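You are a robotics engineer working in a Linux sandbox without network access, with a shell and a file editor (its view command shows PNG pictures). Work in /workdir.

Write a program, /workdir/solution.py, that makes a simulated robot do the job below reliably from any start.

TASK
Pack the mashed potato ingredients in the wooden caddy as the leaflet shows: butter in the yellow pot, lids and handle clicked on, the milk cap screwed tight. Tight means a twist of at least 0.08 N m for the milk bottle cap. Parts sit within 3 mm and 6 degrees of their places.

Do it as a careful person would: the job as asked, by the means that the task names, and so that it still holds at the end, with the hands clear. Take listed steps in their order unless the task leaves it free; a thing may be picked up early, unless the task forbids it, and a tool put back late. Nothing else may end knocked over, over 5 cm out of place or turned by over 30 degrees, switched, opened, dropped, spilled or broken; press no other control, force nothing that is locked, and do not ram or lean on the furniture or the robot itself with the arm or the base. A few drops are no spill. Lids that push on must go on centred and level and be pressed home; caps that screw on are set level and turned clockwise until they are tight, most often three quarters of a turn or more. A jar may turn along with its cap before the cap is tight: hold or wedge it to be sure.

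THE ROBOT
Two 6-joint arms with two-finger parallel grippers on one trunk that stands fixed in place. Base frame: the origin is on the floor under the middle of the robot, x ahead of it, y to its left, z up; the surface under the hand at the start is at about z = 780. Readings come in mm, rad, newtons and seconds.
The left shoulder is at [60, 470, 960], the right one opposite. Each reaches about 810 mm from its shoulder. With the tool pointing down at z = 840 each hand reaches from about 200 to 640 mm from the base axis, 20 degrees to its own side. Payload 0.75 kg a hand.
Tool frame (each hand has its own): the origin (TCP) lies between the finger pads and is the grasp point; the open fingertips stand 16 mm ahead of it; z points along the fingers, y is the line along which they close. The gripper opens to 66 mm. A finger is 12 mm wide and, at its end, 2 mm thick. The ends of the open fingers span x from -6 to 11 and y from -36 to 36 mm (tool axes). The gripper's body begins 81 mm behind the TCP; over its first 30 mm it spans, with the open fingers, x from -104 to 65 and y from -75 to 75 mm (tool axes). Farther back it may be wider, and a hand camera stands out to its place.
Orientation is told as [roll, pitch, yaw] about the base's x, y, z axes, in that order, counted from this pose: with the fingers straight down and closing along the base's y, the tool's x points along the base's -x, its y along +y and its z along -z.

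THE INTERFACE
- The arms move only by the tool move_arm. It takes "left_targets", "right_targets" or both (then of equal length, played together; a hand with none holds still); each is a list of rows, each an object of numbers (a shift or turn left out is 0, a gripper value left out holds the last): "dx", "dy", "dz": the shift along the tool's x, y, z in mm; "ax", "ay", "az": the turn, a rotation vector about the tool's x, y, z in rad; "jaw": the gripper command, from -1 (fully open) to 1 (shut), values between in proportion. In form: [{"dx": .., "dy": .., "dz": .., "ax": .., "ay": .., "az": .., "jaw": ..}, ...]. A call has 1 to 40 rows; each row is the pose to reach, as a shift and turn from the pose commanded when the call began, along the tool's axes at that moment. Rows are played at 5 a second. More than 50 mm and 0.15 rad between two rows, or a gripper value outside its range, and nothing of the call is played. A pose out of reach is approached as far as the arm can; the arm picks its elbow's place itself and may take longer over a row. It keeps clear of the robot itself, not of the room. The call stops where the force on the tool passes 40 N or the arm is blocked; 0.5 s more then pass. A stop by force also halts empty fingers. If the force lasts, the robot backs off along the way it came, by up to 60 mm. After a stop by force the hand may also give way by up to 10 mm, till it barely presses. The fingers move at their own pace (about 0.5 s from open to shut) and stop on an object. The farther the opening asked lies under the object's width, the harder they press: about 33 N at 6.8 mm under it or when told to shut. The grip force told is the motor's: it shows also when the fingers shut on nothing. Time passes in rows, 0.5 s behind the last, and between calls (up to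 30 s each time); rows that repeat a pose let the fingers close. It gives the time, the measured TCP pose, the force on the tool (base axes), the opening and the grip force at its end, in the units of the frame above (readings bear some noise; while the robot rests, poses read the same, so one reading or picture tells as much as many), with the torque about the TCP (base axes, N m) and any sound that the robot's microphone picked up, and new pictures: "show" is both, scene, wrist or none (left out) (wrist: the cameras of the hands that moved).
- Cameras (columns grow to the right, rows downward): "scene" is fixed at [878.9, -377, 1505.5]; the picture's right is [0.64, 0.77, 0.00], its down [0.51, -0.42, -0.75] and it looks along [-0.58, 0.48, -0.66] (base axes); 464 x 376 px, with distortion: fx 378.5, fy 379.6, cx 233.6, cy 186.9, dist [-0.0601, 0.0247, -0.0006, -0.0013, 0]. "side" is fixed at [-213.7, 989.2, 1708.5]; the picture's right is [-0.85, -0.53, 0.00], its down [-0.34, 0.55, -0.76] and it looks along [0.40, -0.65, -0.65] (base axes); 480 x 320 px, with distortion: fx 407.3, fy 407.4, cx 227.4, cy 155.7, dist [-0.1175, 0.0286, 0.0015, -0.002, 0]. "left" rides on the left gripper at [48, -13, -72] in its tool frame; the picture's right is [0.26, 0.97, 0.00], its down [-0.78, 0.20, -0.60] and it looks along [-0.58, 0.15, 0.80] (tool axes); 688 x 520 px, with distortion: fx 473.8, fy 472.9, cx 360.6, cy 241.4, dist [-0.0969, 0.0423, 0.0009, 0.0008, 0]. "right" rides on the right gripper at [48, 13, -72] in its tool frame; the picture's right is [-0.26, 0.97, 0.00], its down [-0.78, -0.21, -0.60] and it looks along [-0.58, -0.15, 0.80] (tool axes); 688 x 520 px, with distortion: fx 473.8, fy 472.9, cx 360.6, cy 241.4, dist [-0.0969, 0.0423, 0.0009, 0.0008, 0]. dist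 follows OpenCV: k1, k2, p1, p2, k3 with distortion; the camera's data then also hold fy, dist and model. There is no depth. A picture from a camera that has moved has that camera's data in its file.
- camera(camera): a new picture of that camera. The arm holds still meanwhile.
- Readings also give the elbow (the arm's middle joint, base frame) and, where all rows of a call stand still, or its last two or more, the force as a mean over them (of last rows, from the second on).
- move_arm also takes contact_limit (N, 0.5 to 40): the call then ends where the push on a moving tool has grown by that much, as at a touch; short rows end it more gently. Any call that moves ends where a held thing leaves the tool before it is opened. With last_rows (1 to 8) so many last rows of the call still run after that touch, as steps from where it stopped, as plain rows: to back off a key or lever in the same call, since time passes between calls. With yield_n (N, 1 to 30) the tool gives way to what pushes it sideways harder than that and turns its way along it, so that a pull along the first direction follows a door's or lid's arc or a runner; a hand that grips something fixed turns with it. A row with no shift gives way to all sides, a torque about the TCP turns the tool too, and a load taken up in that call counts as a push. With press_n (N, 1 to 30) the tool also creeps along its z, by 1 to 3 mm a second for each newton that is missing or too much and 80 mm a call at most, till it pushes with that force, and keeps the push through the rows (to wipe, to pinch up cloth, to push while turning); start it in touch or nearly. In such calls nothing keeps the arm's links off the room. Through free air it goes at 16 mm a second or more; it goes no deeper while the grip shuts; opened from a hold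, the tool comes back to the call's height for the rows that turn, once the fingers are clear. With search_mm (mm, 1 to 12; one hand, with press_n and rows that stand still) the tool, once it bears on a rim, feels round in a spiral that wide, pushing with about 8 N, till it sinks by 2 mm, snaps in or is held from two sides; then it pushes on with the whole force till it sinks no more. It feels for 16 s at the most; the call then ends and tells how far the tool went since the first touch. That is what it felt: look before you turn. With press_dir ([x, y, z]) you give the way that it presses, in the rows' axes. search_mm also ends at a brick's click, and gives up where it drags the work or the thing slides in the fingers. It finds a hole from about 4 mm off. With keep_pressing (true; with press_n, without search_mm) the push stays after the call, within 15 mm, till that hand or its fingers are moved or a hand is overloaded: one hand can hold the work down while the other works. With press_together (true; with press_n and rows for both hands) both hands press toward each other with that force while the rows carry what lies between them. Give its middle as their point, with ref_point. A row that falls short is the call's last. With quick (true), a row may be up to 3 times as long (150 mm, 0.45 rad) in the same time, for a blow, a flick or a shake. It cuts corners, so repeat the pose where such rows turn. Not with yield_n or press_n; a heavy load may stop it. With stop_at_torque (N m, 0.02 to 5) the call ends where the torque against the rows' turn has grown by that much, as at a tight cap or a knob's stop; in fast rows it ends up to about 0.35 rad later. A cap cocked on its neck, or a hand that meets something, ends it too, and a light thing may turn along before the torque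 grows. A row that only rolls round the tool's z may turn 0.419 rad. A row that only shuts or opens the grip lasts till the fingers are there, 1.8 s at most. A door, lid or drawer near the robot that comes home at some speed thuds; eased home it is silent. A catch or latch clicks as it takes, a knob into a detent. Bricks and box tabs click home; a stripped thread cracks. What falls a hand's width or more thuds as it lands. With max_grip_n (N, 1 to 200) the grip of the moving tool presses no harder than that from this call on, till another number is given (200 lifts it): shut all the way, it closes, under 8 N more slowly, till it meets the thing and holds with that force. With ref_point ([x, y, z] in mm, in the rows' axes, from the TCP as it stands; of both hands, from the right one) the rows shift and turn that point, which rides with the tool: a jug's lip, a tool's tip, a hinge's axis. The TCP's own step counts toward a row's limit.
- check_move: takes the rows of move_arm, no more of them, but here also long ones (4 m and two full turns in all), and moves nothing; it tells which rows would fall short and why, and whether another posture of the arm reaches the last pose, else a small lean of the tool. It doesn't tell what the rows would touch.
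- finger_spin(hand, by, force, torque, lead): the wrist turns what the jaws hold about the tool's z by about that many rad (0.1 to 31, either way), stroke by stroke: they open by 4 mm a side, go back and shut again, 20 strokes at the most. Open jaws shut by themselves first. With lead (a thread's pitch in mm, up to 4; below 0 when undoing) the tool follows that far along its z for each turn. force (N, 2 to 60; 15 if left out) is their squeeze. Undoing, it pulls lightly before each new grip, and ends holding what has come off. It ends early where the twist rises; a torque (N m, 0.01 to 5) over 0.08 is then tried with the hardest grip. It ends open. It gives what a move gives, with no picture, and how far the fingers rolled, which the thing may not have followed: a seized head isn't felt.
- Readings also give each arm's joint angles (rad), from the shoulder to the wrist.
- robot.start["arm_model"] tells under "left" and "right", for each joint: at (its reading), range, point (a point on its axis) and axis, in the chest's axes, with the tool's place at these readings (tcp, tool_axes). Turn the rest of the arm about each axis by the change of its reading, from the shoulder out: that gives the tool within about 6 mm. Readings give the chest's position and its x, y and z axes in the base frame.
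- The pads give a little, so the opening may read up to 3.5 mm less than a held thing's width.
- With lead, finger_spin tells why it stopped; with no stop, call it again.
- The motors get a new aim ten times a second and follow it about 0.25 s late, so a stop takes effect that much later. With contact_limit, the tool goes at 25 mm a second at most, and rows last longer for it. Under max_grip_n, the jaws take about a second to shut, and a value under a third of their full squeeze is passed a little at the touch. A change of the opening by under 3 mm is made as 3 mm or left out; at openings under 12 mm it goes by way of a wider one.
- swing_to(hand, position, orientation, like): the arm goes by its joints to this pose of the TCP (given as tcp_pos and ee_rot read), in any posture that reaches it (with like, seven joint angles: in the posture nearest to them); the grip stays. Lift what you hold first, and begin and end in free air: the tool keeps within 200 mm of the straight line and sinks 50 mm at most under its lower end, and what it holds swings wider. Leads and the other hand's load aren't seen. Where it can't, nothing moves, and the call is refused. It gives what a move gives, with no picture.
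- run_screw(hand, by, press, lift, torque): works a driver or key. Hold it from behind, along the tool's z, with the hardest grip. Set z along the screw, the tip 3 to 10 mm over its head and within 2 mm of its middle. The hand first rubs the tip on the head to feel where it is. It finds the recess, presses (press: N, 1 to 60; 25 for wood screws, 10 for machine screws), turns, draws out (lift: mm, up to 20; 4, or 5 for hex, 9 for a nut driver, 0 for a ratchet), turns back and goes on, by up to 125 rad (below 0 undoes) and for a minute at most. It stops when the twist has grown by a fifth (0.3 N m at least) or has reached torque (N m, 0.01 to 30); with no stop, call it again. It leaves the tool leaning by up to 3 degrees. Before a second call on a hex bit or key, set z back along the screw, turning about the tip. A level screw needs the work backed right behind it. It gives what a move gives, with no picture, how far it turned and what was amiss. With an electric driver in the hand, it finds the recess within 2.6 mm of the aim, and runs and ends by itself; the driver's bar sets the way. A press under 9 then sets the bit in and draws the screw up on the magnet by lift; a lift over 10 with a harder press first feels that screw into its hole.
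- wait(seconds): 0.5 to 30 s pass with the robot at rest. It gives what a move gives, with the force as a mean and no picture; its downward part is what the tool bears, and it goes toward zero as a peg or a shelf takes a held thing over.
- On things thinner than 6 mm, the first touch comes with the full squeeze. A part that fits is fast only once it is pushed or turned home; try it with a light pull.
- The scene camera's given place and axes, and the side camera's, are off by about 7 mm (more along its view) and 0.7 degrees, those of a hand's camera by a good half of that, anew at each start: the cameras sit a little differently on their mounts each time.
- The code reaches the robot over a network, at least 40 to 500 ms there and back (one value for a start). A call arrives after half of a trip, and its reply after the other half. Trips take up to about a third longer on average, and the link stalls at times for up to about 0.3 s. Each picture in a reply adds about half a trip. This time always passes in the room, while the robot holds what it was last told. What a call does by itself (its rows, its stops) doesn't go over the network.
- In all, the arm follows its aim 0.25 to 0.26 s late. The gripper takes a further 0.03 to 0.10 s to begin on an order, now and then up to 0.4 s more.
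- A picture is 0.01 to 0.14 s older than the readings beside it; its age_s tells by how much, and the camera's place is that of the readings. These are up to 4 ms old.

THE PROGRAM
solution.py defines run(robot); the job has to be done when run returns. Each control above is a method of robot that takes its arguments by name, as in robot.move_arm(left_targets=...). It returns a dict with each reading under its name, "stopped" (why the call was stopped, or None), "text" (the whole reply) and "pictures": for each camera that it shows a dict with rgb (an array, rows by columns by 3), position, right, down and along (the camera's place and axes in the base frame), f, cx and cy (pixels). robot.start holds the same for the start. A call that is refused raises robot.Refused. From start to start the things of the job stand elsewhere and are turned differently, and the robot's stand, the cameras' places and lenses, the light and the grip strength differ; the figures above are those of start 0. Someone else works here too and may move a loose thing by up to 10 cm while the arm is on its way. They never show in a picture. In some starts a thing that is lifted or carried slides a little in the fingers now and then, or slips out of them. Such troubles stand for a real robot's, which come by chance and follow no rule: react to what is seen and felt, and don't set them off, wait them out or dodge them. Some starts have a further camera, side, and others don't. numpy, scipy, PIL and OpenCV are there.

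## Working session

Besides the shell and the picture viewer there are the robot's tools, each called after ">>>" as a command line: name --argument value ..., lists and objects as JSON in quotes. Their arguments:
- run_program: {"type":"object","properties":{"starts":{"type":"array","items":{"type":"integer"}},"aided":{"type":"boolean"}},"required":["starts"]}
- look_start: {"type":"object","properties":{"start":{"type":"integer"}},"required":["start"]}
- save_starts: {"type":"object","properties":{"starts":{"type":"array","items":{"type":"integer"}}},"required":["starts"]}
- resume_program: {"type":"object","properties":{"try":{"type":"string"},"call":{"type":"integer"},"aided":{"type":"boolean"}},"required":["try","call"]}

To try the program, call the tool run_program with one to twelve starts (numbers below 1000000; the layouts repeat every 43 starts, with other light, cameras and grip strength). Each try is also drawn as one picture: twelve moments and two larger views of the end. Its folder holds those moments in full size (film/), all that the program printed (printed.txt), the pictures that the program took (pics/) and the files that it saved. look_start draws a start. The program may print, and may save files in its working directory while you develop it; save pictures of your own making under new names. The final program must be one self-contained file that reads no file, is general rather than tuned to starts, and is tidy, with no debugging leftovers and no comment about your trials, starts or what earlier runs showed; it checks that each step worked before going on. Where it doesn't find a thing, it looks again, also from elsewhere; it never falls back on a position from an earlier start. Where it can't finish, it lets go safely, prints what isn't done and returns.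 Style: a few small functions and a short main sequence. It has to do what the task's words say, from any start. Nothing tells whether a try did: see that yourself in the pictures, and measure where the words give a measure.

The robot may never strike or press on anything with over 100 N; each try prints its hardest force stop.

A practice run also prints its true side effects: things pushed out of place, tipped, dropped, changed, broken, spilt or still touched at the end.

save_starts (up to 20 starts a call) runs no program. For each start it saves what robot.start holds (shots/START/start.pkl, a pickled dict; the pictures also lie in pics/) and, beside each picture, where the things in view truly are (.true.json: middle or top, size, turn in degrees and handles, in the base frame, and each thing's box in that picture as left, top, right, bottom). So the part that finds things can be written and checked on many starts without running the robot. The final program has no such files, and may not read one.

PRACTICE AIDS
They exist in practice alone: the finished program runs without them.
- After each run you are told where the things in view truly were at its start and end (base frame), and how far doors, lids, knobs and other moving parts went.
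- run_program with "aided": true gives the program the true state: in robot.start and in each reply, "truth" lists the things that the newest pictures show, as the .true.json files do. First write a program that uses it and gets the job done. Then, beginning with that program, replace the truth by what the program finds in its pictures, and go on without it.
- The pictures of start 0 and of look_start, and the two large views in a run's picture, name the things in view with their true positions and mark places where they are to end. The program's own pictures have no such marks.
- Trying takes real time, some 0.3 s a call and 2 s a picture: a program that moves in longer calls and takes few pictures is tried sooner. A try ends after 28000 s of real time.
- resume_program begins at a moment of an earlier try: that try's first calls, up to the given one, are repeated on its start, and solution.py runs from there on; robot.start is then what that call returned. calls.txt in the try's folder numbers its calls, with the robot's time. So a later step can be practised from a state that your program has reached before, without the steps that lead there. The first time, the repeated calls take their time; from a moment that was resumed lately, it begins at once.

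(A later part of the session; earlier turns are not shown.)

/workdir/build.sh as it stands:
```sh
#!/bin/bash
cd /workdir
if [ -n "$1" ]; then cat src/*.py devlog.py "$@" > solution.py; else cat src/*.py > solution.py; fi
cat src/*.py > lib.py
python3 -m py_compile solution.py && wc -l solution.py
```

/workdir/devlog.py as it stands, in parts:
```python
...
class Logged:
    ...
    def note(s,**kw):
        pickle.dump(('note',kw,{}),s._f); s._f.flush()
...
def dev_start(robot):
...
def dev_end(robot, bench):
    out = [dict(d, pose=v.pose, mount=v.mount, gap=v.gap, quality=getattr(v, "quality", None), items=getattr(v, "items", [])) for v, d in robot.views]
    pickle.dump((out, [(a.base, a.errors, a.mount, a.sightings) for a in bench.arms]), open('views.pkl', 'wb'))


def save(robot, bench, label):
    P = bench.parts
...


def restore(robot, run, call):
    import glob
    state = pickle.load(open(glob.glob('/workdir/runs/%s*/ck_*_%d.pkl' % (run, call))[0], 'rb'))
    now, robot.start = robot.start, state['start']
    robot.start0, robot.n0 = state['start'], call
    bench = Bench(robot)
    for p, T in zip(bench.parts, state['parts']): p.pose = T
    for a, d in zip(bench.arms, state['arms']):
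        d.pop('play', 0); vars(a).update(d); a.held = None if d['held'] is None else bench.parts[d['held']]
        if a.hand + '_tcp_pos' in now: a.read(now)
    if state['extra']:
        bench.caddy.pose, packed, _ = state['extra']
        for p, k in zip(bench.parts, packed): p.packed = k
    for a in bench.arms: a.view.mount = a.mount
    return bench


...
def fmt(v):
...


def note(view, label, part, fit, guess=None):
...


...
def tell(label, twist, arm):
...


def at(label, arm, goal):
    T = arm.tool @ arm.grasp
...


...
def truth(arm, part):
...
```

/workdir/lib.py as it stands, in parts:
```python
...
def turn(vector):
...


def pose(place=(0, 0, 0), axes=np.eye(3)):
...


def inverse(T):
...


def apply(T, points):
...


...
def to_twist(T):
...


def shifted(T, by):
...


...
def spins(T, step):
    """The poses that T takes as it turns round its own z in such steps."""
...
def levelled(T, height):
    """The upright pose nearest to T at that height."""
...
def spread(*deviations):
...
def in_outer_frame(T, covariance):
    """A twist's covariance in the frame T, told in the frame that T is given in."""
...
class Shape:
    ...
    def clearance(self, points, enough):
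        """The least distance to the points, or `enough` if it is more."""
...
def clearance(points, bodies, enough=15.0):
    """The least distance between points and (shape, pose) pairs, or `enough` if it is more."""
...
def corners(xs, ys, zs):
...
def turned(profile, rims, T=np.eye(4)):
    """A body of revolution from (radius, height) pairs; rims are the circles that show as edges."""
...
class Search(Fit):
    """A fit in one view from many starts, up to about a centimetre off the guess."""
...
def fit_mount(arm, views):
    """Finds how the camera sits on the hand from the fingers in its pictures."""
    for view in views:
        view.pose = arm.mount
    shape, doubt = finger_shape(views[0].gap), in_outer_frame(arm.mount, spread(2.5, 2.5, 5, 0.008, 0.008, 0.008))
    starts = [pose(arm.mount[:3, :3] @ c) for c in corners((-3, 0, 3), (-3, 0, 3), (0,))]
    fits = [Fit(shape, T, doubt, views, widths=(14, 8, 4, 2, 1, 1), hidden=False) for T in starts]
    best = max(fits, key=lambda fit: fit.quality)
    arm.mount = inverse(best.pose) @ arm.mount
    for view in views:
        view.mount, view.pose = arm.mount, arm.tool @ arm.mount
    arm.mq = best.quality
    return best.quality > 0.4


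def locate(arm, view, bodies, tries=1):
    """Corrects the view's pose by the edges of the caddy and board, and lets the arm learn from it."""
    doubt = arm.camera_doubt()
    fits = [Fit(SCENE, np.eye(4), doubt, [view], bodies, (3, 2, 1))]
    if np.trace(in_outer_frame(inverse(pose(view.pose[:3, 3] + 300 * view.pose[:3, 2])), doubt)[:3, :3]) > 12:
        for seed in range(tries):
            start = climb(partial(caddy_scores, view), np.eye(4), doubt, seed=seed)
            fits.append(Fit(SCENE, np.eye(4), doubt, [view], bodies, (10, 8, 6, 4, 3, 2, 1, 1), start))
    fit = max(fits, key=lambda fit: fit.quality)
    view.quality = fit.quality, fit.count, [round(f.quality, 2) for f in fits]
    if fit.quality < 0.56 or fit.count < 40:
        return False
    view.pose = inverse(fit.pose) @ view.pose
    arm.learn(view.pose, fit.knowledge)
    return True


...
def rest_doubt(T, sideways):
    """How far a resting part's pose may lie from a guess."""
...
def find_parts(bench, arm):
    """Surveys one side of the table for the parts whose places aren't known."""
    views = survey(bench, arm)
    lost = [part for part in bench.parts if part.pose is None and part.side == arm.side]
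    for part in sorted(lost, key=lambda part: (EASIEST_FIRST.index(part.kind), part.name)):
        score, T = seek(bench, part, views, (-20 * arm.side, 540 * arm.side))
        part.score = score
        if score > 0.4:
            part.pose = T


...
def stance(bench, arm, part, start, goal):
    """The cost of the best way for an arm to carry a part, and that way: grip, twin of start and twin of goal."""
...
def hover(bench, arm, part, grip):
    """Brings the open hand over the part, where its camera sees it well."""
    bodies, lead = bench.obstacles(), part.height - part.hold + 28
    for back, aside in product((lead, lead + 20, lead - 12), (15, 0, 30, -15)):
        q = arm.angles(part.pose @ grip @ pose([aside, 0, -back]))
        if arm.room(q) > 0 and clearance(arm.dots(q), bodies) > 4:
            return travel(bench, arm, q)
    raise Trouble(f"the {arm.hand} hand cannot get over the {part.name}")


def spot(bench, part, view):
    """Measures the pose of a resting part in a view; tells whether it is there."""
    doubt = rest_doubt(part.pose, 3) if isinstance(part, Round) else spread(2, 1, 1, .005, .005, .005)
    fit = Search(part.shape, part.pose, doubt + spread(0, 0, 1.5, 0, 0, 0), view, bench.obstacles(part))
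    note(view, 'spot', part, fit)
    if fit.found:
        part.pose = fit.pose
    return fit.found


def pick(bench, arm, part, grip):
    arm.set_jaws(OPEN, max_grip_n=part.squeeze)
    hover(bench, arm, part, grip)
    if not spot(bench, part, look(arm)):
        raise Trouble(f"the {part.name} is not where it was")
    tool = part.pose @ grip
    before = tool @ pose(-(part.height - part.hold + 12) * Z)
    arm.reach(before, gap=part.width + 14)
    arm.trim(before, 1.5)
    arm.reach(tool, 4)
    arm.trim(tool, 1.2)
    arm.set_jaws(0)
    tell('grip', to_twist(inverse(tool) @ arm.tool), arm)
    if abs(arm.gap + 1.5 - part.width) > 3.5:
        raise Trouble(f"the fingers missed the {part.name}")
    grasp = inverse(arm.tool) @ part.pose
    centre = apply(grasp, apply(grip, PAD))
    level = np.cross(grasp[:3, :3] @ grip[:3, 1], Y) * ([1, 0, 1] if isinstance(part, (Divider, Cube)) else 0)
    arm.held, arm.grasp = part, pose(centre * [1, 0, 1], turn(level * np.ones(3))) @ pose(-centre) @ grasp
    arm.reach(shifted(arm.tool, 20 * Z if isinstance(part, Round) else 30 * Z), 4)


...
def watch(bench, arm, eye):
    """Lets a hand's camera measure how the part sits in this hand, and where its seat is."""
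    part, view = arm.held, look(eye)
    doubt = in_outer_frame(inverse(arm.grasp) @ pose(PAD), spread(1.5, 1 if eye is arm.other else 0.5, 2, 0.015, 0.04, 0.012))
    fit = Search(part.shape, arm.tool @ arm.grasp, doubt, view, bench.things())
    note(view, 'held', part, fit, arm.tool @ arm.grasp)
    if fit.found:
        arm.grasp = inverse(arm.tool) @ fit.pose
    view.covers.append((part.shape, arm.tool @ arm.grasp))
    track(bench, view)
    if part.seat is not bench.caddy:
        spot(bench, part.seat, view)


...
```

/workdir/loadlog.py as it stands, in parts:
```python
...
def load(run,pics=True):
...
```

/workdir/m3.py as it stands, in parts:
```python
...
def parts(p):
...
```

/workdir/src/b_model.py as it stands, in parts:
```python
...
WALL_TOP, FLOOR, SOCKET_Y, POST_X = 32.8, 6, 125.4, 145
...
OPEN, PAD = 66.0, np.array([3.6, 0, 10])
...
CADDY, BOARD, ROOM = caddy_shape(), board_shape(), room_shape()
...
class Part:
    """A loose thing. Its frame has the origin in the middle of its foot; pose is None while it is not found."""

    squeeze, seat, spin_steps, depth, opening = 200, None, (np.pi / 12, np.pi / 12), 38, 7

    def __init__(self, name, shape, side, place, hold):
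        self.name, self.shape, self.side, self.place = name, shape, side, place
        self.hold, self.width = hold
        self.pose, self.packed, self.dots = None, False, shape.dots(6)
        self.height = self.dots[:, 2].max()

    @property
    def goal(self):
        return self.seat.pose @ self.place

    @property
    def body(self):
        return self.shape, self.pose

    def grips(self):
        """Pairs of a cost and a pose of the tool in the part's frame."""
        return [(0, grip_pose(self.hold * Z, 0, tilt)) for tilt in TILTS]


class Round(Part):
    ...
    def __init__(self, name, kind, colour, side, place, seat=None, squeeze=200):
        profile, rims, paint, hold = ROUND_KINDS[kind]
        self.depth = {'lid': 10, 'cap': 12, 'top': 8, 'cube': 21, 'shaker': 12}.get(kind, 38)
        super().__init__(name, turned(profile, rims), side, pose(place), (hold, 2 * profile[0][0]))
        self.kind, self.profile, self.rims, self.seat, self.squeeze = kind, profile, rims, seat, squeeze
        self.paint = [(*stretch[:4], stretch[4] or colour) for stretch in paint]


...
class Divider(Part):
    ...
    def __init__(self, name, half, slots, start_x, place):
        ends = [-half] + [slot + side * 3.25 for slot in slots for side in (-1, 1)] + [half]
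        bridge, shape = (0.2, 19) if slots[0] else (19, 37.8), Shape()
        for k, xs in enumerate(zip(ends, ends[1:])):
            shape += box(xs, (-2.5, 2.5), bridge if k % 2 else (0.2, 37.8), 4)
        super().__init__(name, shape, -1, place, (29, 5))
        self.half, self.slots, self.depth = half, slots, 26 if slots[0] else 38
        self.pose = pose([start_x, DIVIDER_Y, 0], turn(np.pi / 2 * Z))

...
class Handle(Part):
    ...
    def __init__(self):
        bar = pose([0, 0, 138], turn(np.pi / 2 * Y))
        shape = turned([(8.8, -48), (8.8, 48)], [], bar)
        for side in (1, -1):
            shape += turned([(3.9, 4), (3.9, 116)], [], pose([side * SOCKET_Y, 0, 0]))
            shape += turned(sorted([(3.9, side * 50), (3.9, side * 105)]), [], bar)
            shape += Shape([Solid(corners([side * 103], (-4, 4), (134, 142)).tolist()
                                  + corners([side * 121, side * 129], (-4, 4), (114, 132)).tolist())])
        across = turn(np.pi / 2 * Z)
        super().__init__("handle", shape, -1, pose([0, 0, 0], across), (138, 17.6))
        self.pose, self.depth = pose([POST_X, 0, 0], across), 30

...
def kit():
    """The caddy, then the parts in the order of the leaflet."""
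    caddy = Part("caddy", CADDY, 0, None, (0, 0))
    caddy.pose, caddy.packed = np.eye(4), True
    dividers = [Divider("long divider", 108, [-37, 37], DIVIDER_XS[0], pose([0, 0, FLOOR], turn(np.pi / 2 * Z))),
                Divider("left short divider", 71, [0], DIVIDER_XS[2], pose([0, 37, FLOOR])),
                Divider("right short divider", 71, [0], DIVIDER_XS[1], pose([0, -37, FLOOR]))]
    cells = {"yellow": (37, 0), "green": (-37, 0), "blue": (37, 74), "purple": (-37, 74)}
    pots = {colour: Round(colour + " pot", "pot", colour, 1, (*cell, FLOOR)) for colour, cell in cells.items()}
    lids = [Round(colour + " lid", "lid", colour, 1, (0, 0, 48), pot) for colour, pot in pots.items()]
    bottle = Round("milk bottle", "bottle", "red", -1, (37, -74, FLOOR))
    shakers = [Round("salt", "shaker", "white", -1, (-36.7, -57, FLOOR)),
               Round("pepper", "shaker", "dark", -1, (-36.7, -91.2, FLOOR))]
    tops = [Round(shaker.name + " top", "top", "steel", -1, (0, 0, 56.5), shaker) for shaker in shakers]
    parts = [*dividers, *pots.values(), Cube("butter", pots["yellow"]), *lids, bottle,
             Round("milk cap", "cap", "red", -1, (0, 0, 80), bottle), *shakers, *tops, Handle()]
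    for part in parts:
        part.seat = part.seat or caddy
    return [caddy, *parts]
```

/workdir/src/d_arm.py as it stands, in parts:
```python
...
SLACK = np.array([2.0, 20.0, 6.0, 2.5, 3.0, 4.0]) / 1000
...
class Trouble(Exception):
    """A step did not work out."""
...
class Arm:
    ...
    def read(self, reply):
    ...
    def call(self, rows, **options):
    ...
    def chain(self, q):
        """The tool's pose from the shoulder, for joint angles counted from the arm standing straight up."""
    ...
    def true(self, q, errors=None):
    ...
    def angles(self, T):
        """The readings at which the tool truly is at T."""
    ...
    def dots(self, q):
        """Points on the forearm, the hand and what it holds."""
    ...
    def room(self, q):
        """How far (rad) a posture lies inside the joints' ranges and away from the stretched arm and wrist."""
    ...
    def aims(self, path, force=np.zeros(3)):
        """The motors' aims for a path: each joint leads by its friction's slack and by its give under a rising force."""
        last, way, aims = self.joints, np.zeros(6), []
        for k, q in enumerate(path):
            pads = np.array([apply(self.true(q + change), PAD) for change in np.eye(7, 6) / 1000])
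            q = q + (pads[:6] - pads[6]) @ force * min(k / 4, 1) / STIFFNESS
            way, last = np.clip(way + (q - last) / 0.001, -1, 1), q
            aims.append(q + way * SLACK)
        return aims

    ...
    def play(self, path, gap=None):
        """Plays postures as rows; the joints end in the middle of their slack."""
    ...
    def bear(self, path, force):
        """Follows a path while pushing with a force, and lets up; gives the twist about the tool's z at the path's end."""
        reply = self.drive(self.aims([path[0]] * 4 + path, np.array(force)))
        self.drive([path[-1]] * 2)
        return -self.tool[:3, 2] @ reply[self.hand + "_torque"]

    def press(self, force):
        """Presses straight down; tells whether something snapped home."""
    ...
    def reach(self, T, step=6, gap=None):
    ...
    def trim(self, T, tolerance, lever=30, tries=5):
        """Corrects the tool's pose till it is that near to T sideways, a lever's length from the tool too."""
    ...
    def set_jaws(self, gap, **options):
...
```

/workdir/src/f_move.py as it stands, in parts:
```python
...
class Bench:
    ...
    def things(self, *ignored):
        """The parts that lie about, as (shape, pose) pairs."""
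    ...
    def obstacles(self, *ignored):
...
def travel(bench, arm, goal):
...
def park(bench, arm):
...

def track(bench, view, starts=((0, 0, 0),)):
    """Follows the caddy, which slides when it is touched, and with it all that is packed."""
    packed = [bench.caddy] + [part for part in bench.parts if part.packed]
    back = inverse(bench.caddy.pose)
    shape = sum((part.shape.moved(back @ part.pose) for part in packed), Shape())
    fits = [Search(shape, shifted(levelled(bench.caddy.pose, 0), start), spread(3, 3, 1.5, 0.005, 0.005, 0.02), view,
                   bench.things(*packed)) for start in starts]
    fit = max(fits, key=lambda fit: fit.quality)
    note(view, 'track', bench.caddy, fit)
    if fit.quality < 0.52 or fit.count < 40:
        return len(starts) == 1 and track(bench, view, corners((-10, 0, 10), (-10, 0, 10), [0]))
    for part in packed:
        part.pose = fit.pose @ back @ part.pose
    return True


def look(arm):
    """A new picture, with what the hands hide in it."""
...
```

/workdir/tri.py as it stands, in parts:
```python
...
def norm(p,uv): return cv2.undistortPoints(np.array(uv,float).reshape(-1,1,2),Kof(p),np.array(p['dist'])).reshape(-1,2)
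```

```bash
cd /workdir; python3 - <<'E'
import re
s=open('src/d_arm.py').read()
s=s.replace('''return -self.tool[:3, 2] @ reply''','''return -self.chain(self.joints)[:3, 2] @ reply''')
open('src/d_arm.py','w').write(s)
for f,pats in (('e_find',['arm.mq =','view.quality =']),('f_move',['note(view']),('g_survey',['part.score ='])):
    L=open('src/%s.py'%f).read().split('\n')
    L=[l+'  # dev' if any(p in l for p in pats) and '# dev' not in l else l for l in L]
    open('src/%s.py'%f,'w').write('\n'.join(L))
s=open('src/b_model.py').read()
s=s.replace('''    squeeze, seat, spin_steps, depth, opening = 200, None, (np.pi / 12, np.pi / 12), 38, 7

    def __init__(self, name, shape, side, place, hold):
        self.name, self.shape, self.side, self.place = name, shape, side, place
''','''    squeeze, seat, spin_steps, leans, depth, opening = 200, None, (np.pi / 12, np.pi / 12), [0], 38, 7

    def __init__(self, name, kind, shape, side, place, hold):
        self.name, self.kind, self.shape, self.side, self.place = name, kind, shape, side, place
''')
s=s.replace("super().__init__(name, turned(profile, rims), side,","super().__init__(name, kind, turned(profile, rims), side,")
s=s.replace("self.kind, self.profile, self.rims, self.seat, self.squeeze = kind, profile, rims, seat, squeeze","self.profile, self.rims, self.seat, self.squeeze = profile, rims, seat, squeeze")
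s=s.replace("super().__init__(name, shape, -1, place, (29, 5))",'super().__init__(name, "divider", shape, -1, place, (29, 5))')
s=s.replace('super().__init__("handle", shape, -1,','super().__init__("handle", "handle", shape, -1,')
s=s.replace('Part("caddy", CADDY,','Part("caddy", "caddy", CADDY,')
s=s.replace("self.pose, self.depth = pose([POST_X, 0, 0], across), 30","self.pose, self.depth, self.half = pose([POST_X, 0, 0], across), 30, SOCKET_Y")
s=s.replace("""{'lid': 10, 'cap': 12, 'top': 8, 'cube': 21, 'shaker': 12}""",'''{"lid": 10, "cap": 12, "top": 8, "cube": 21}''')
open('src/b_model.py','w').write(s)
E
cat > src/i_carry.py <<'E'


# ---------------------------------------------------------------- taking and leaving parts

def hover(bench, arm, part, grip):
    """Brings the open hand over the part, where its camera sees it well."""
    bodies, lead = bench.obstacles(), part.height - part.hold + 28
    for back, aside in product((lead, lead + 20, lead - 12), (15, 0, 30, -15)):
        q = arm.angles(part.pose @ grip @ pose([aside, 0, -back]))
        if arm.room(q) > 0 and clearance(arm.dots(q), bodies) > 4:
            return travel(bench, arm, q)
    raise Trouble(f"the {arm.hand} hand cannot get over the {part.name}")


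def spot(bench, part, view):
    """Measures the pose of a resting part in a view; tells whether it is there."""
    doubt = rest_doubt(part.pose, 3) if isinstance(part, Round) else spread(2, 1, 1, .005, .005, .005)
    fit = Search(part.shape, part.pose, doubt + spread(0, 0, 1.5, 0, 0, 0), view, bench.obstacles(part))
    note(view, 'spot', part, fit)  # dev
    if fit.found:
        part.pose = fit.pose
    return fit.found


def clasp(arm, part, grip):
    """Closes the hand on a part whose pose has just been measured."""
    tool = part.pose @ grip
    before = tool @ pose(-(part.height - part.hold + 12) * Z)
    arm.reach(before, gap=part.width + 14)
    arm.trim(before, 1.5)
    arm.reach(tool, 4)
    arm.trim(tool, 1.2)
    arm.set_jaws(0, max_grip_n=part.squeeze)
    tell('grip', to_twist(inverse(tool) @ arm.tool), arm)  # dev
    if not fills(arm, part):
        raise Trouble(f"the fingers missed the {part.name}")
    grasp = inverse(arm.tool) @ part.pose
    centre = apply(grasp, apply(grip, PAD))
    square = np.cross(grasp[:3, :3] @ grip[:3, 1], Y) * (part.kind in ("divider", "cube"))
    arm.held, arm.grasp = part, pose(centre * [1, 0, 1], turn(square)) @ pose(-centre) @ grasp


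def fills(arm, part):
    """Whether the fingers stand as they do on this part."""
    return part.width - 2.5 - 0.12 * part.width < arm.gap < part.width + 2.5


def pick(bench, arm, part, grip):
    arm.set_jaws(OPEN)
    hover(bench, arm, part, grip)
    if not spot(bench, part, look(arm)):
        raise Trouble(f"the {part.name} is not where it was")
    clasp(arm, part, grip)
    arm.reach(shifted(arm.tool, (20 if isinstance(part, Round) else 32) * Z), 4)


def release(arm):
    part = arm.held
    arm.set_jaws(part.width + part.opening)
    part.pose, arm.held = arm.tool @ arm.grasp, None
    arm.reach(arm.tool @ pose(-(part.height - part.hold + 20) * Z), 4)
    arm.set_jaws(OPEN)


def watch(bench, arm, eye):
    """Lets a hand's camera measure how the part sits in this hand, and where its seat is."""
    part, view = arm.held, look(eye)
    doubt = in_outer_frame(inverse(arm.grasp) @ pose(PAD), spread(1.5, 1 if eye is arm.other else 0.5, 2, 0.015, 0.04, 0.012))
    fit = Search(part.shape, arm.tool @ arm.grasp, doubt, view, bench.things())
    note(view, 'held', part, fit, arm.tool @ arm.grasp)  # dev
    if fit.found:
        arm.grasp = inverse(arm.tool) @ fit.pose
    view.covers.append((part.shape, arm.tool @ arm.grasp))
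    track(bench, view)
    if part.seat is not bench.caddy:
        spot(bench, part.seat, view)


def facing(arm, place):
    """That place, upright and turned as the held part is."""
    return pose(place[:3, 3], levelled(arm.tool @ arm.grasp, 0)[:3, :3])


def bring(arm, goal, height, tolerance=np.inf, step=4):
    """Brings the held part to that height above a goal."""
    tool = shifted(goal, height * Z) @ inverse(arm.grasp)
    arm.reach(tool, step)
    arm.trim(tool, tolerance, tries=5 * (tolerance < np.inf))
    at('at %.0f' % height, arm, goal)  # dev


def rub(arm, place, start, end, wander):
    """Lowers the held part slowly while it wanders, so that it drops into the opening it meets."""
    tool = lambda numbers: place(*numbers) @ inverse(arm.grasp)
    arm.reach(tool(start), 3)
    arm.trim(tool(start), 1.5, 60, 2)
    arm.play([arm.angles(tool(numbers)) for numbers in start + SHARES * np.subtract(end, start) + wander])
E
cat > src/j_fit.py <<'E'


# ---------------------------------------------------------------- fitting parts

SHARES = np.linspace(0, 1, 36)[1:, None]
SWAY = np.sin(7 * np.pi * SHARES)
SPIRAL = SHARES * np.c_[np.cos(8 * np.pi * SHARES), np.sin(8 * np.pi * SHARES)]


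def askew(part, along, near_across, near_height, far_across, far_height):
    """A long part's pose in its goal's frame, from a shift along it and the places of its two ends."""
    yaw, pitch = np.array([near_across - far_across, near_height - far_height]) / (2 * part.half)
    return pose([along, (near_across + far_across) / 2, (near_height + far_height) / 2], turn([0, -pitch, yaw]))


def slot_in(bench, arm, part):
    """Works a divider into its grooves: over the crossing, then one end after the other, then down."""
    for attempt in range(12):
        watch(bench, arm, arm.other)
        goal = min(spins(part.goal, np.pi), key=lambda T: T[:3, 0] @ (T - arm.base)[:3, 3])
        now = inverse(goal) @ arm.tool @ arm.grasp
        flip = pose(axes=turn(np.pi * (now[0, 0] < 0) * Z))
        ends = apply(now @ flip, np.outer([part.half, 0, -part.half], X))
        near, middle, far = ends[:, 2]
        print('   ends', np.round(ends[0] - [part.half, 0, 0], 1), np.round(ends[2] - [-part.half, 0, 0], 1))  # dev
        if max(near, far) < 3:
            return True
        if not part.slots[0] and middle > 35:
            moves = (0, 0, 41, 0, 41), (0, 0, 30, 0, 30), SWAY * (1.2, 2.5, 0, 2.5, 0)
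        elif near > 22:
            moves = (-1, 0, 27, 0, 33), (-1, 0, 17, 0, 29), SWAY * (0, 4.5, 0, -1.5, 0)
        elif far > 22:
            moves = (1.5, 0, 19, 0, 29), (1.5, 0, 18, 0, 17), SWAY * (0, 0, 0, 4.5, 0)
        else:
            moves = (0, 0, middle, 0, middle), (0, 0, -5, 0, -5), SWAY * (0, 1.5, 0, 1.5, 0)
        rub(arm, lambda *numbers: goal @ askew(part, *numbers) @ flip, *moves)
    return False


def centre(bench, arm, part):
    """Stands a part, or the one it is fastened to, in the middle of its cell; grips it again while it is off."""
    base = part if part.seat is bench.caddy else part.seat
    within = inverse(base.place) @ part.place if base is part else part.place
    for attempt in range(4):
        if attempt:
            clasp(arm, part, grip)
        bring(arm, facing(arm, base.goal @ within), 1.5, 0.8)
        grip = inverse(arm.grasp)
        release(arm)
        base.pose = part.pose @ inverse(within)
        view = look(arm)
        if not (track(bench, view, part, base) and spot(bench, part, view)):
            raise Trouble(f"the {part.name} is not seen in its place")
        base.pose = part.pose @ inverse(within)
        print('    off', fmt((base.pose - base.goal)[:3, 3])); truth(arm, part)  # dev
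        if np.linalg.norm((base.pose - base.goal)[:2, 3]) < 1.6 + 0.3 * attempt:
            return
    raise Trouble(f"the {base.name} does not stay in its place")


def sweep(bench, arm, place):
    """The postures, clockwise, through which the hand can turn what it holds at a place."""
    bodies = bench.obstacles(arm.held.seat) + arm.other.bodies
    free = lambda q: arm.room(q) > 0 and clearance(arm.dots(q), bodies) > 5
    posture = lambda spin: arm.angles(place @ pose(axes=turn(spin * Z)) @ inverse(arm.grasp))
    back, on = (list(takewhile(free, map(posture, side * np.arange(0.1, 1.35, 0.1)))) for side in (1, -1))
    return back[::-1], on


def screw_on(bench, arm, part):
    """Turns the cap on in strokes, with the bottle pressed down and wedged in a corner, till the twist stays high."""
    goal = facing(arm, part.goal)
    bring(arm, goal, 15, 0.8)
    bring(arm, goal, 3, step=2.5)
    arm.bear([arm.joints] + sweep(bench, arm, shifted(goal, 3 * Z))[1], -8 * Z)
    corner = pose(apply(part.seat.goal, [-10, 10, part.place[2, 3] + 1]), goal[:3, :3])
    bring(arm, facing(arm, corner), 1)
    back, on = sweep(bench, arm, corner)
    stroke, turns, tight = back + on, 0, 0
    while tight < 2:
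        if turns > 4 or len(stroke) < 5:
            raise Trouble("the cap does not get tight")
        arm.set_jaws(part.width + 10)
        arm.play([q for q in stroke[::-1] if q[5] < arm.joints[5]] + stroke[:1])
        arm.trim(arm.true(stroke[0]), 1.5)
        arm.set_jaws(0)
        twist = arm.bear(stroke, (-2.5, 2.5, -13))
        turns, tight = turns + 0.1 * len(stroke) / (2 * np.pi), (tight + 1) * (twist > 0.125)
        print('    stroke', len(stroke), 'turns %.2f twist %.2f' % (turns, twist), arm.gap, arm.heard); yaws(arm)  # dev


def snap_on(bench, arm, part):
    """Sets a lid on and presses it home."""
    goal = facing(arm, part.goal)
    bring(arm, goal, 11, 0.8)
    bring(arm, goal, -1, step=2.5)
    for force in (8, 14, 20):
        snapped = arm.press(force)
        at('press %d' % force, arm, goal)  # dev
        if snapped:
            return True
    return False


def ring_in(bench, arm, part):
    """Works a shaker into its ring."""
    for radius in (1.5, 3, 2, 4, 3):
        bring(arm, facing(arm, part.goal), 14)
        watch(bench, arm, arm)
        goal = facing(arm, part.goal)
        rub(arm, lambda *by: shifted(goal, by), (0, 0, 11), (0, 0, 3), SPIRAL @ np.eye(2, 3) * radius)
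        at('rubbed', arm, goal)  # dev
        bring(arm, goal, -2)
        if (arm.tool @ arm.grasp - goal)[2, 3] < 4:
            return True
    return False
E
python3 - <<'E'
s=open('/workdir/src/f_move.py').read()
s=s.replace('''def track(bench, view, starts=((0, 0, 0),)):
    """Follows the caddy, which slides when it is touched, and with it all that is packed."""
    packed = [bench.caddy] + [part for part in bench.parts if part.packed]
''','''def track(bench, view, *ignored, starts=((0, 0, 0),)):
    """Follows the caddy, which slides when it is touched, and with it all that is packed."""
    packed = [bench.caddy] + [part for part in bench.parts if part.packed and part not in ignored]
''').replace("track(bench, view, corners(","track(bench, view, *ignored, starts=corners(")
open('/workdir/src/f_move.py','w').write(s)
E
cat >> devlog.py <<'E'


def yaws(arm):
    r = arm.call([{}], show='scene')
    T = {t['name']: t for t in r.get('truth', [])}
    print('     ', *['%s %s z%s yaw %s tilt %s;' % (n[-6:], T[n]['centre'][:2], T[n]['foot_top_z'][0] - 792, T[n]['yaw'], T[n]['tilt']) for n in ('small milk bottle', 'milk bottle cap') if n in T])
E
cat > t_c.py <<'E'


def fetch(bench, part, hand=None):
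    arm = bench.arms[part.side < 0 if hand is None else hand]
    park(bench, arm.other)
    cost, (grip, part.pose, goal) = stance(bench, arm, part, part.pose, part.goal)
    print(part.name, 'cost %.2f tilt %.0f' % (cost, np.degrees(np.arccos(-grip[2, 2]))))
    pick(bench, arm, part, grip)
    travel(bench, arm, arm.angles(shifted(goal, (part.depth + 15) * Z) @ inverse(arm.grasp)))
    if part.kind != 'handle': watch(bench, arm, arm)
    return arm


def run(robot):
    robot = dev_start(robot); bench = restore(robot, '028', 409)
    try:
        arm = bench.arms[1]; part = arm.held
        screw_on(bench, arm, part); centre(bench, arm, part); part.packed = True
        save(robot, bench, 'cap')
        for part in bench.parts[14:16]:
            arm = fetch(bench, part)
            print(ring_in(bench, arm, part)); release(arm); view = look(arm); track(bench, view); spot(bench, part, view); truth(arm, part); part.packed = True
        save(robot, bench, 'shakers')
        for part in bench.parts[16:18]:
            arm = fetch(bench, part)
            save(robot, bench, 'above ' + part.name)
            print(snap_on(bench, arm, part)); release(arm); view = look(arm); track(bench, view); spot(bench, part, view); spot(bench, part.seat, view); print(fmt((part.pose - part.seat.pose)[:3, 3])); part.packed = True
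        save(robot, bench, 'tops')
        arm = fetch(bench, bench.parts[18])
        save(robot, bench, 'above handle')
    finally:
        dev_end(robot, bench)
E
python3 - <<'E'
s=open('/workdir/devlog.py').read()
s=s.replace("d.pop('play', 0);","d.pop('play', 0); d.pop('heard', 0);")
open('/workdir/devlog.py','w').write(s)
E
./build.sh t_c.py
```

```text
1590 solution.py
```

>>> resume_program --try "028_start6" --call 409 --aided true

```text
start 6: the program crashed; ended at 1328 s after 65 calls; force stops 0; side effects: caddy milk cap is still touched; picture: runs/033_start6/film.png
truly, at the start (base frame, mm): long divider middle [560.0, -330.0, 811.0], turned -90.0 degrees; short divider middle [515.0, -330.0, 811.0], turned -90.0 degrees; short divider middle [470.0, -330.0, 811.0], turned -90.0 degrees; garlic pot middle [344.0, 320.0, 820.0], turned -33.0 degrees; celery leaves pot middle [353.0, 240.0, 820.0], turned -90.0 degrees; cream cheese pot middle [353.0, 155.0, 820.0], turned -90.0 degrees; butter pot middle [455.0, 351.0, 820.0], turned 156.0 degrees; butter cube middle [443.0, 240.0, 804.0], turned -78.0 degrees; small milk bottle middle [363.0, -245.0, 837.0], turned -90.0 degrees; salt shaker middle [408.0, -370.0, 823.0], turned -90.0 degrees; pepper shaker middle [408.0, -432.0, 823.0], turned -90.0 degrees; purple pot lid middle [533.0, 240.0, 798.0], turned -90.0 degrees; green pot lid middle [443.0, 155.0, 798.0], turned -90.0 degrees; blue pot lid middle [533.0, 325.0, 798.0], turned -90.0 degrees; yellow pot lid middle [533.0, 155.0, 798.0], turned -90.0 degrees; milk bottle cap middle [348.0, -315.0, 799.0], turned -90.0 degrees
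truly, at the end (base frame, mm): long divider middle [402.0, -42.0, 817.0], turned -91.0 degrees; short divider middle [402.0, -79.0, 817.0], turned 179.0 degrees; short divider middle [403.0, -5.0, 817.0], turned 179.0 degrees; garlic pot middle [367.0, 32.0, 826.0], turned -46.0 degrees; celery leaves pot middle [366.0, -41.0, 826.0], turned -123.0 degrees; cream cheese pot middle [441.0, 31.0, 826.0], turned -85.0 degrees; butter pot middle [440.0, -43.0, 826.0], turned 82.0 degrees; small milk bottle middle [427.0, -108.0, 844.0], turned -19.0 degrees; salt shaker middle [407.0, -370.0, 823.0], turned -90.0 degrees; pepper shaker middle [407.0, -432.0, 823.0], turned -90.0 degrees; purple pot lid middle [367.0, 32.0, 853.0], turned -125.0 degrees; green pot lid middle [366.0, -41.0, 853.0], turned -134.0 degrees; blue pot lid middle [441.0, 31.0, 853.0], turned -118.0 degrees; yellow pot lid middle [440.0, -43.0, 853.0], turned -115.0 degrees; milk bottle cap middle [427.0, -107.0, 886.0], turned 168.0 degrees; shaker top middle [323.0, -536.0, 786.0], turned -146.0 degrees
    at 15 [0.1 -0.2 15.1 -0.0 0.1 0.0] F [-2.9 -2.2 -2.0] gap 33.8 
    at 3 [0.4 -0.1 2.9 0.1 -0.3 0.0] F [-0.7 -0.8 -1.5] gap 33.8 
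    at 1 [1.0 -0.8 1.4 -0.0 0.1 -0.0] F [0.1 1.2 0.1] gap 33.8 
    stroke 26 turns 0.41 twist 0.04 33.6 
      bottle [428.0, -109.0] z6.0 yaw -76.0 tilt 1; le cap [427.0, -109.0] z89.0 yaw 69.0 tilt 1;
    stroke 26 turns 0.83 twist 0.04 33.6 
      bottle [427.0, -108.0] z6.0 yaw -77.0 tilt 1; le cap [427.0, -107.0] z87.0 yaw -81.0 tilt 1;
    stroke 26 turns 1.24 twist 0.05 33.6 
      bottle [427.0, -109.0] z6.0 yaw -80.0 tilt 1; le cap [427.0, -108.0] z87.0 yaw 131.0 tilt 1;
    stroke 26 turns 1.66 twist 0.14 33.3 
      bottle [428.0, -107.0] z6.0 yaw 155.0 tilt 0; le cap [428.0, -107.0] z86.0 yaw -18.0 tilt 0;
    stroke 26 turns 2.07 twist 0.10 33.6 
      bottle [428.0, -108.0] z6.0 yaw 7.0 tilt 1; le cap [428.0, -107.0] z86.0 yaw -166.0 tilt 1;
    stroke 26 turns 2.48 twist 0.12 33.4 
      bottle [428.0, -107.0] z6.0 yaw -141.0 tilt 1; le cap [428.0, -106.0] z86.0 yaw 46.0 tilt 1;
    stroke 26 turns 2.90 twist 0.14 33.4 
      bottle [428.0, -107.0] z6.0 yaw 69.0 tilt 1; le cap [428.0, -106.0] z86.0 yaw -104.0 tilt 1;
    stroke 26 turns 3.31 twist 0.11 33.6 
      bottle [427.0, -109.0] z6.0 yaw -79.0 tilt 1; le cap [427.0, -108.0] z86.0 yaw 108.0 tilt 1;
    stroke 26 turns 3.72 twist 0.10 33.3 
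      bottle [427.0, -106.0] z6.0 yaw 132.0 tilt 1; le cap [426.0, -107.0] z86.0 yaw -41.0 tilt 1;
    stroke 26 turns 4.14 twist 0.12 33.6 
      bottle [427.0, -108.0] z6.0 yaw -19.0 tilt 1; le cap [427.0, -107.0] z86.0 yaw 168.0 tilt 1;
Traceback (most recent call last):
  File "solution.py", line 1576, in run
    screw_on(bench, arm, part); centre(bench, arm, part); part.packed = True
    ~~~~~~~~^^^^^^^^^^^^^^^^^^
  File "solution.py", line 1398, in screw_on
    raise Trouble("the cap does not get tight")
<run_path>.Trouble: the cap does not get tight
```

```bash
cd /workdir; cat runs/033*/printed.txt | cut -c1-150
```

```text
    at 15 [0.1 -0.2 15.1 -0.0 0.1 0.0] F [-2.9 -2.2 -2.0] gap 33.8 
    at 3 [0.4 -0.1 2.9 0.1 -0.3 0.0] F [-0.7 -0.8 -1.5] gap 33.8 
    at 1 [1.0 -0.8 1.4 -0.0 0.1 -0.0] F [0.1 1.2 0.1] gap 33.8 
    stroke 26 turns 0.41 twist 0.04 33.6 
      bottle [428.0, -109.0] z6.0 yaw -76.0 tilt 1; le cap [427.0, -109.0] z89.0 yaw 69.0 tilt 1;
    stroke 26 turns 0.83 twist 0.04 33.6 
      bottle [427.0, -108.0] z6.0 yaw -77.0 tilt 1; le cap [427.0, -107.0] z87.0 yaw -81.0 tilt 1;
    stroke 26 turns 1.24 twist 0.05 33.6 
      bottle [427.0, -109.0] z6.0 yaw -80.0 tilt 1; le cap [427.0, -108.0] z87.0 yaw 131.0 tilt 1;
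    stroke 26 turns 1.66 twist 0.14 33.3 
      bottle [428.0, -107.0] z6.0 yaw 155.0 tilt 0; le cap [428.0, -107.0] z86.0 yaw -18.0 tilt 0;
    stroke 26 turns 2.07 twist 0.10 33.6 
      bottle [428.0, -108.0] z6.0 yaw 7.0 tilt 1; le cap [428.0, -107.0] z86.0 yaw -166.0 tilt 1;
    stroke 26 turns 2.48 twist 0.12 33.4 
      bottle [428.0, -107.0] z6.0 yaw -141.0 tilt 1; le cap [428.0, -106.0] z86.0 yaw 46.0 tilt 1;
    stroke 26 turns 2.90 twist 0.14 33.4 
      bottle [428.0, -107.0] z6.0 yaw 69.0 tilt 1; le cap [428.0, -106.0] z86.0 yaw -104.0 tilt 1;
    stroke 26 turns 3.31 twist 0.11 33.6 
      bottle [427.0, -109.0] z6.0 yaw -79.0 tilt 1; le cap [427.0, -108.0] z86.0 yaw 108.0 tilt 1;
    stroke 26 turns 3.72 twist 0.10 33.3 
      bottle [427.0, -106.0] z6.0 yaw 132.0 tilt 1; le cap [426.0, -107.0] z86.0 yaw -41.0 tilt 1;
    stroke 26 turns 4.14 twist 0.12 33.6 
      bottle [427.0, -108.0] z6.0 yaw -19.0 tilt 1; le cap [427.0, -107.0] z86.0 yaw 168.0 tilt 1;
Traceback (most recent call last):
  File "solution.py", line 1576, in run
    screw_on(bench, arm, part); centre(bench, arm, part); part.packed = True
    ~~~~~~~~^^^^^^^^^^^^^^^^^^
  File "solution.py", line 1398, in screw_on
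    raise Trouble("the cap does not get tight")
<run_path>.Trouble: the cap does not get tight
```

```bash
cd /workdir; python3 - <<'E'
import loadlog,glob
for r in ('032','033'):
  L=loadlog.load(glob.glob('/workdir/runs/%s*'%r)[0])
  for n,k,d in L:
    rows=k.get('right_targets',[])
    if len(rows)>8 and d.get('right_finger_gap',99)<40: print(r,len(rows),d['right_force'],d['right_torque'],d['right_finger_gap'],d['right_finger_force'],d['right_ee_rot'],d['right_tcp_pos'], round(d['time']))
E
```

```text
032 12 [-0.4, -0.5, 18.3] [-0.08, 0.06, 0.15] 33.6 33.3 [-0.019, 0.002, 2.773] [433.1, -114.4, 903.2] 1304
032 12 [-3.2, -3.4, 19.8] [0.05, -0.12, 0.15] 33.6 32.7 [-0.01, -0.005, 2.177] [434.7, -112.7, 903.3] 1316
032 11 [-1.4, 0.2, 24.4] [-0.13, 0.0, 0.18] 33.6 33.1 [0.004, -0.009, 1.576] [434.7, -112.9, 902.9] 1328
032 12 [1.2, -3.7, 21.6] [-0.19, -0.13, 0.16] 33.6 33.2 [0.009, -0.002, 0.975] [428.5, -104.8, 902.7] 1342
032 12 [5.6, 0.4, 24.0] [-0.24, 0.01, 0.23] 33.6 33.5 [0.017, 0.005, 0.381] [428.3, -104.5, 902.5] 1354
032 11 [3.6, -2.3, 22.1] [0.02, -0.13, 0.2] 33.6 32.7 [0.016, 0.017, -0.223] [428.3, -104.9, 902.7] 1365
032 12 [4.3, -3.8, 19.1] [0.03, -0.31, 0.24] 33.6 33.1 [0.009, 0.033, -0.825] [427.4, -106.5, 902.3] 1377
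032 11 [7.3, -3.0, 18.3] [0.1, -0.28, 0.14] 33.8 32.7 [-0.012, 0.04, -1.428] [426.3, -105.8, 901.8] 1388
033 18 [3.9, 3.8, 4.0] [-0.08, 0.02, 0.05] 33.8 32.6 [0.008, 0.024, -0.499] [438.6, -117.5, 905.6] 1122
033 31 [7.3, 1.5, 10.3] [-0.14, -0.02, 0.04] 33.6 32.6 [0.009, 0.025, -0.499] [430.8, -109.6, 901.7] 1143
033 31 [7.2, 1.7, 9.7] [-0.13, -0.06, 0.04] 33.6 32.9 [0.011, 0.03, -0.503] [431.4, -109.7, 902.2] 1163
033 31 [7.7, 3.8, 8.2] [-0.08, 0.01, 0.05] 33.6 33.1 [0.012, 0.028, -0.501] [430.4, -108.8, 901.7] 1184
033 31 [5.4, 1.6, 11.9] [-0.4, 0.17, 0.15] 33.3 32.7 [0.012, 0.024, -0.492] [431.5, -108.6, 904.7] 1204
033 31 [1.3, -2.4, 5.0] [0.22, -0.29, 0.09] 33.6 32.8 [0.014, 0.033, -0.489] [429.1, -106.1, 904.0] 1224
033 31 [5.8, 2.4, 9.5] [-0.02, -0.11, 0.12] 33.4 32.9 [0.007, 0.032, -0.49] [430.7, -107.8, 902.9] 1244
033 31 [5.5, 1.9, 10.9] [0.01, -0.01, 0.14] 33.4 32.8 [0.02, 0.033, -0.498] [429.7, -106.3, 904.1] 1265
033 31 [5.2, 2.1, 7.4] [0.15, -0.1, 0.1] 33.6 32.8 [0.007, 0.033, -0.496] [428.3, -107.0, 901.8] 1285
033 31 [4.5, 1.2, 10.4] [-0.34, 0.09, 0.11] 33.3 32.5 [0.014, 0.024, -0.496] [430.3, -108.2, 905.2] 1306
033 31 [6.8, 2.2, 8.9] [0.09, -0.05, 0.12] 33.6 32.8 [0.012, 0.031, -0.501] [428.4, -107.0, 902.5] 1326
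```

```bash
cd /workdir; python3 - <<'E'
s=open('src/d_arm.py').read()
s=s.replace("np.clip(way + (q - last) / 0.001, -1, 1), q","np.clip(way + (q - last) / (SLACK if force.any() else 0.001), -1, 1), q")
open('src/d_arm.py','w').write(s)
s=open('src/j_fit.py').read()
s=s.replace("(-2.5, 2.5, -13))","(-2.5, 2.5, -13 if turns < 2.2 else -18))").replace("; yaws(arm)  # dev","  # dev")
open('src/j_fit.py','w').write(s)
E
./build.sh t_c.py
```

```text
1590 solution.py
```

>>> resume_program --try "028_start6" --call 409 --aided true

```text
start 6: the program ran to its end; ended at 1529 s after 153 calls; force stops 0; side effects: caddy handle is still touched; picture: runs/034_start6/film.png
truly, at the start (base frame, mm): long divider middle [560.0, -330.0, 811.0], turned -90.0 degrees; short divider middle [515.0, -330.0, 811.0], turned -90.0 degrees; short divider middle [470.0, -330.0, 811.0], turned -90.0 degrees; garlic pot middle [344.0, 320.0, 820.0], turned -33.0 degrees; celery leaves pot middle [353.0, 240.0, 820.0], turned -90.0 degrees; cream cheese pot middle [353.0, 155.0, 820.0], turned -90.0 degrees; butter pot middle [455.0, 351.0, 820.0], turned 156.0 degrees; butter cube middle [443.0, 240.0, 804.0], turned -78.0 degrees; small milk bottle middle [363.0, -245.0, 837.0], turned -90.0 degrees; salt shaker middle [408.0, -370.0, 823.0], turned -90.0 degrees; pepper shaker middle [408.0, -432.0, 823.0], turned -90.0 degrees; purple pot lid middle [533.0, 240.0, 798.0], turned -90.0 degrees; green pot lid middle [443.0, 155.0, 798.0], turned -90.0 degrees; blue pot lid middle [533.0, 325.0, 798.0], turned -90.0 degrees; yellow pot lid middle [533.0, 155.0, 798.0], turned -90.0 degrees; milk bottle cap middle [348.0, -315.0, 799.0], turned -90.0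 degrees
truly, at the end (base frame, mm): long divider middle [403.0, -42.0, 817.0], turned -91.0 degrees; short divider middle [403.0, -79.0, 817.0], turned 179.0 degrees; short divider middle [404.0, -5.0, 817.0], turned 179.0 degrees; garlic pot middle [368.0, 32.0, 826.0], turned -45.0 degrees; celery leaves pot middle [367.0, -42.0, 826.0], turned -123.0 degrees; cream cheese pot middle [442.0, 31.0, 826.0], turned -85.0 degrees; butter pot middle [440.0, -43.0, 826.0], turned 82.0 degrees; small milk bottle middle [439.0, -116.0, 843.0], turned 7.0 degrees; salt shaker middle [366.0, -98.0, 829.0], turned -13.0 degrees; pepper shaker middle [366.0, -133.0, 829.0], turned -22.0 degrees; purple pot lid middle [368.0, 32.0, 853.0], turned -125.0 degrees; green pot lid middle [367.0, -42.0, 853.0], turned -134.0 degrees; blue pot lid middle [442.0, 31.0, 853.0], turned -118.0 degrees; yellow pot lid middle [440.0, -43.0, 853.0], turned -115.0 degrees; milk bottle cap middle [439.0, -116.0, 885.0], turned -166.0 degrees; shaker top middle [366.0, -133.0, 861.0], turned -60.0 degrees
   held pepper q0.86 n87 [-1.1 0.0 0.8 -0.4 -0.3 -0.0]
    track caddy q0.60 n622 [0.1 0.5 -0.5 0.0 -0.0 0.2]
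    at 14 [0.7 -0.9 10.8 -0.1 -0.1 -0.0] F [2.7 2.8 -0.6] gap 26.6 
    held pepper q0.87 n83 [-0.2 0.0 0.1 0.1 0.1 -0.0]
    track caddy q0.59 n510 [0.3 0.6 0.2 0.2 0.1 0.0]
    rubbed [0.2 -0.6 4.2 -0.3 0.2 -0.0] F [0.2 0.0 0.7] gap 26.6 
    at -2 [0.6 0.5 0.5 0.3 -0.1 -0.0] F [-1.5 -3.4 2.8] gap 26.6 
True
    track caddy q0.55 n1160 [0.4 1.5 -1.9 -0.2 -0.0 -0.2]
    spot pepper q0.86 n93 [-1.3 -0.9 0.2 -0.2 0.3 -0.0]
    TRUE pepper [-35.4 -91.6 6.0 69.0] tilt 0
salt top cost 0.07 tilt 0
    spot salt top q0.70 n77 [0.5 -0.6 3.2 -0.0 -0.0 0.0]
    grip [-0.6 -0.7 0.9 0.1 0.0 -0.2] F [3.2 0.2 0.8] gap 27.1 
    held salt top q0.75 n67 [-0.9 0.7 -0.8 1.9 -0.0 0.0]
    track caddy q0.47 n703 [0.2 0.1 -2.2 0.1 0.4 -0.2]
    track caddy q0.47 n703 [0.2 0.1 -2.2 0.1 0.4 -0.2]
    spot salt q0.85 n67 [-0.2 -0.8 0.7 0.1 0.1 -2.2]
    at 11 [0.0 0.8 11.6 0.2 -0.0 0.0] F [-0.5 -0.6 -1.2] gap 27.1 
    at -1 [1.3 1.2 3.5 0.2 -0.2 0.0] F [0.0 -0.5 7.5] gap 27.1 
    press 8 [0.2 0.6 2.6 0.1 -0.1 0.0] F [-1.3 -3.5 1.7] gap 27.1 
True
    track caddy q0.48 n1234 [0.7 1.0 -3.0 -0.0 0.1 -0.3]
    track caddy q0.48 n1234 [0.7 1.0 -3.0 -0.0 0.1 -0.3]
    spot salt top q0.85 n74 [-1.0 -1.5 1.6 0.0 -0.0 0.0]
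    spot salt q0.91 n63 [-0.2 -0.1 0.7 0.1 0.0 -0.9]
[-0.2 -0.6 60.2]
pepper top cost 0.12 tilt 5
    spot pepper top q0.64 n75 [-0.1 -0.2 1.8 -0.0 -0.0 0.0]
    grip [0.3 0.7 -0.6 0.1 -0.1 0.4] F [-0.4 0.2 0.3] gap 26.8 
    held pepper top q0.71 n64 [-0.9 0.5 -0.5 1.3 -0.3 0.0]
    track caddy q0.42 n870 [-0.4 -1.0 -0.1 -0.0 0.5 -0.1]
    track caddy q0.42 n870 [-0.4 -1.0 -0.1 -0.0 0.5 -0.1]
    spot pepper q0.86 n61 [0.0 0.1 0.3 -0.1 0.1 -0.0]
    at 11 [0.1 -0.7 10.7 -0.2 0.0 -0.0] F [0.4 0.1 -0.9] gap 26.8 
    at -1 [0.9 0.7 3.5 0.1 -0.2 0.0] F [-2.6 -2.1 4.6] gap 26.8 
    press 8 [1.1 0.5 3.5 0.2 -0.2 0.0] F [-0.5 -0.5 3.8] gap 26.8 
    press 14 [1.3 0.4 2.5 0.3 -0.2 0.0] F [-0.5 0.3 3.2] gap 26.8 
    press 20 [0.6 -0.1 -1.2 0.3 -0.1 0.0] F [-0.5 0.8 -1.4] gap 27.3 
True
    track caddy q0.39 n1337 [-0.9 2.1 0.3 0.5 0.2 1.0]
    track caddy q0.39 n1337 [-0.9 2.1 0.3 0.5 0.2 1.0]
    spot pepper top q0.79 n75 [-1.2 -0.2 4.5 -0.0 -0.0 0.0]
    spot pepper q0.84 n47 [-0.3 -0.6 -0.8 0.2 -0.3 0.0]
[0.0 0.2 60.6]
handle cost 0.66 tilt 28
    spot handle q0.66 n150 [-0.5 1.9 1.6 0.2 0.0 -0.0]
    grip [-0.2 0.2 0.7 0.0 -0.2 -0.2] F [5.2 4.5 3.5] gap 18.6
```

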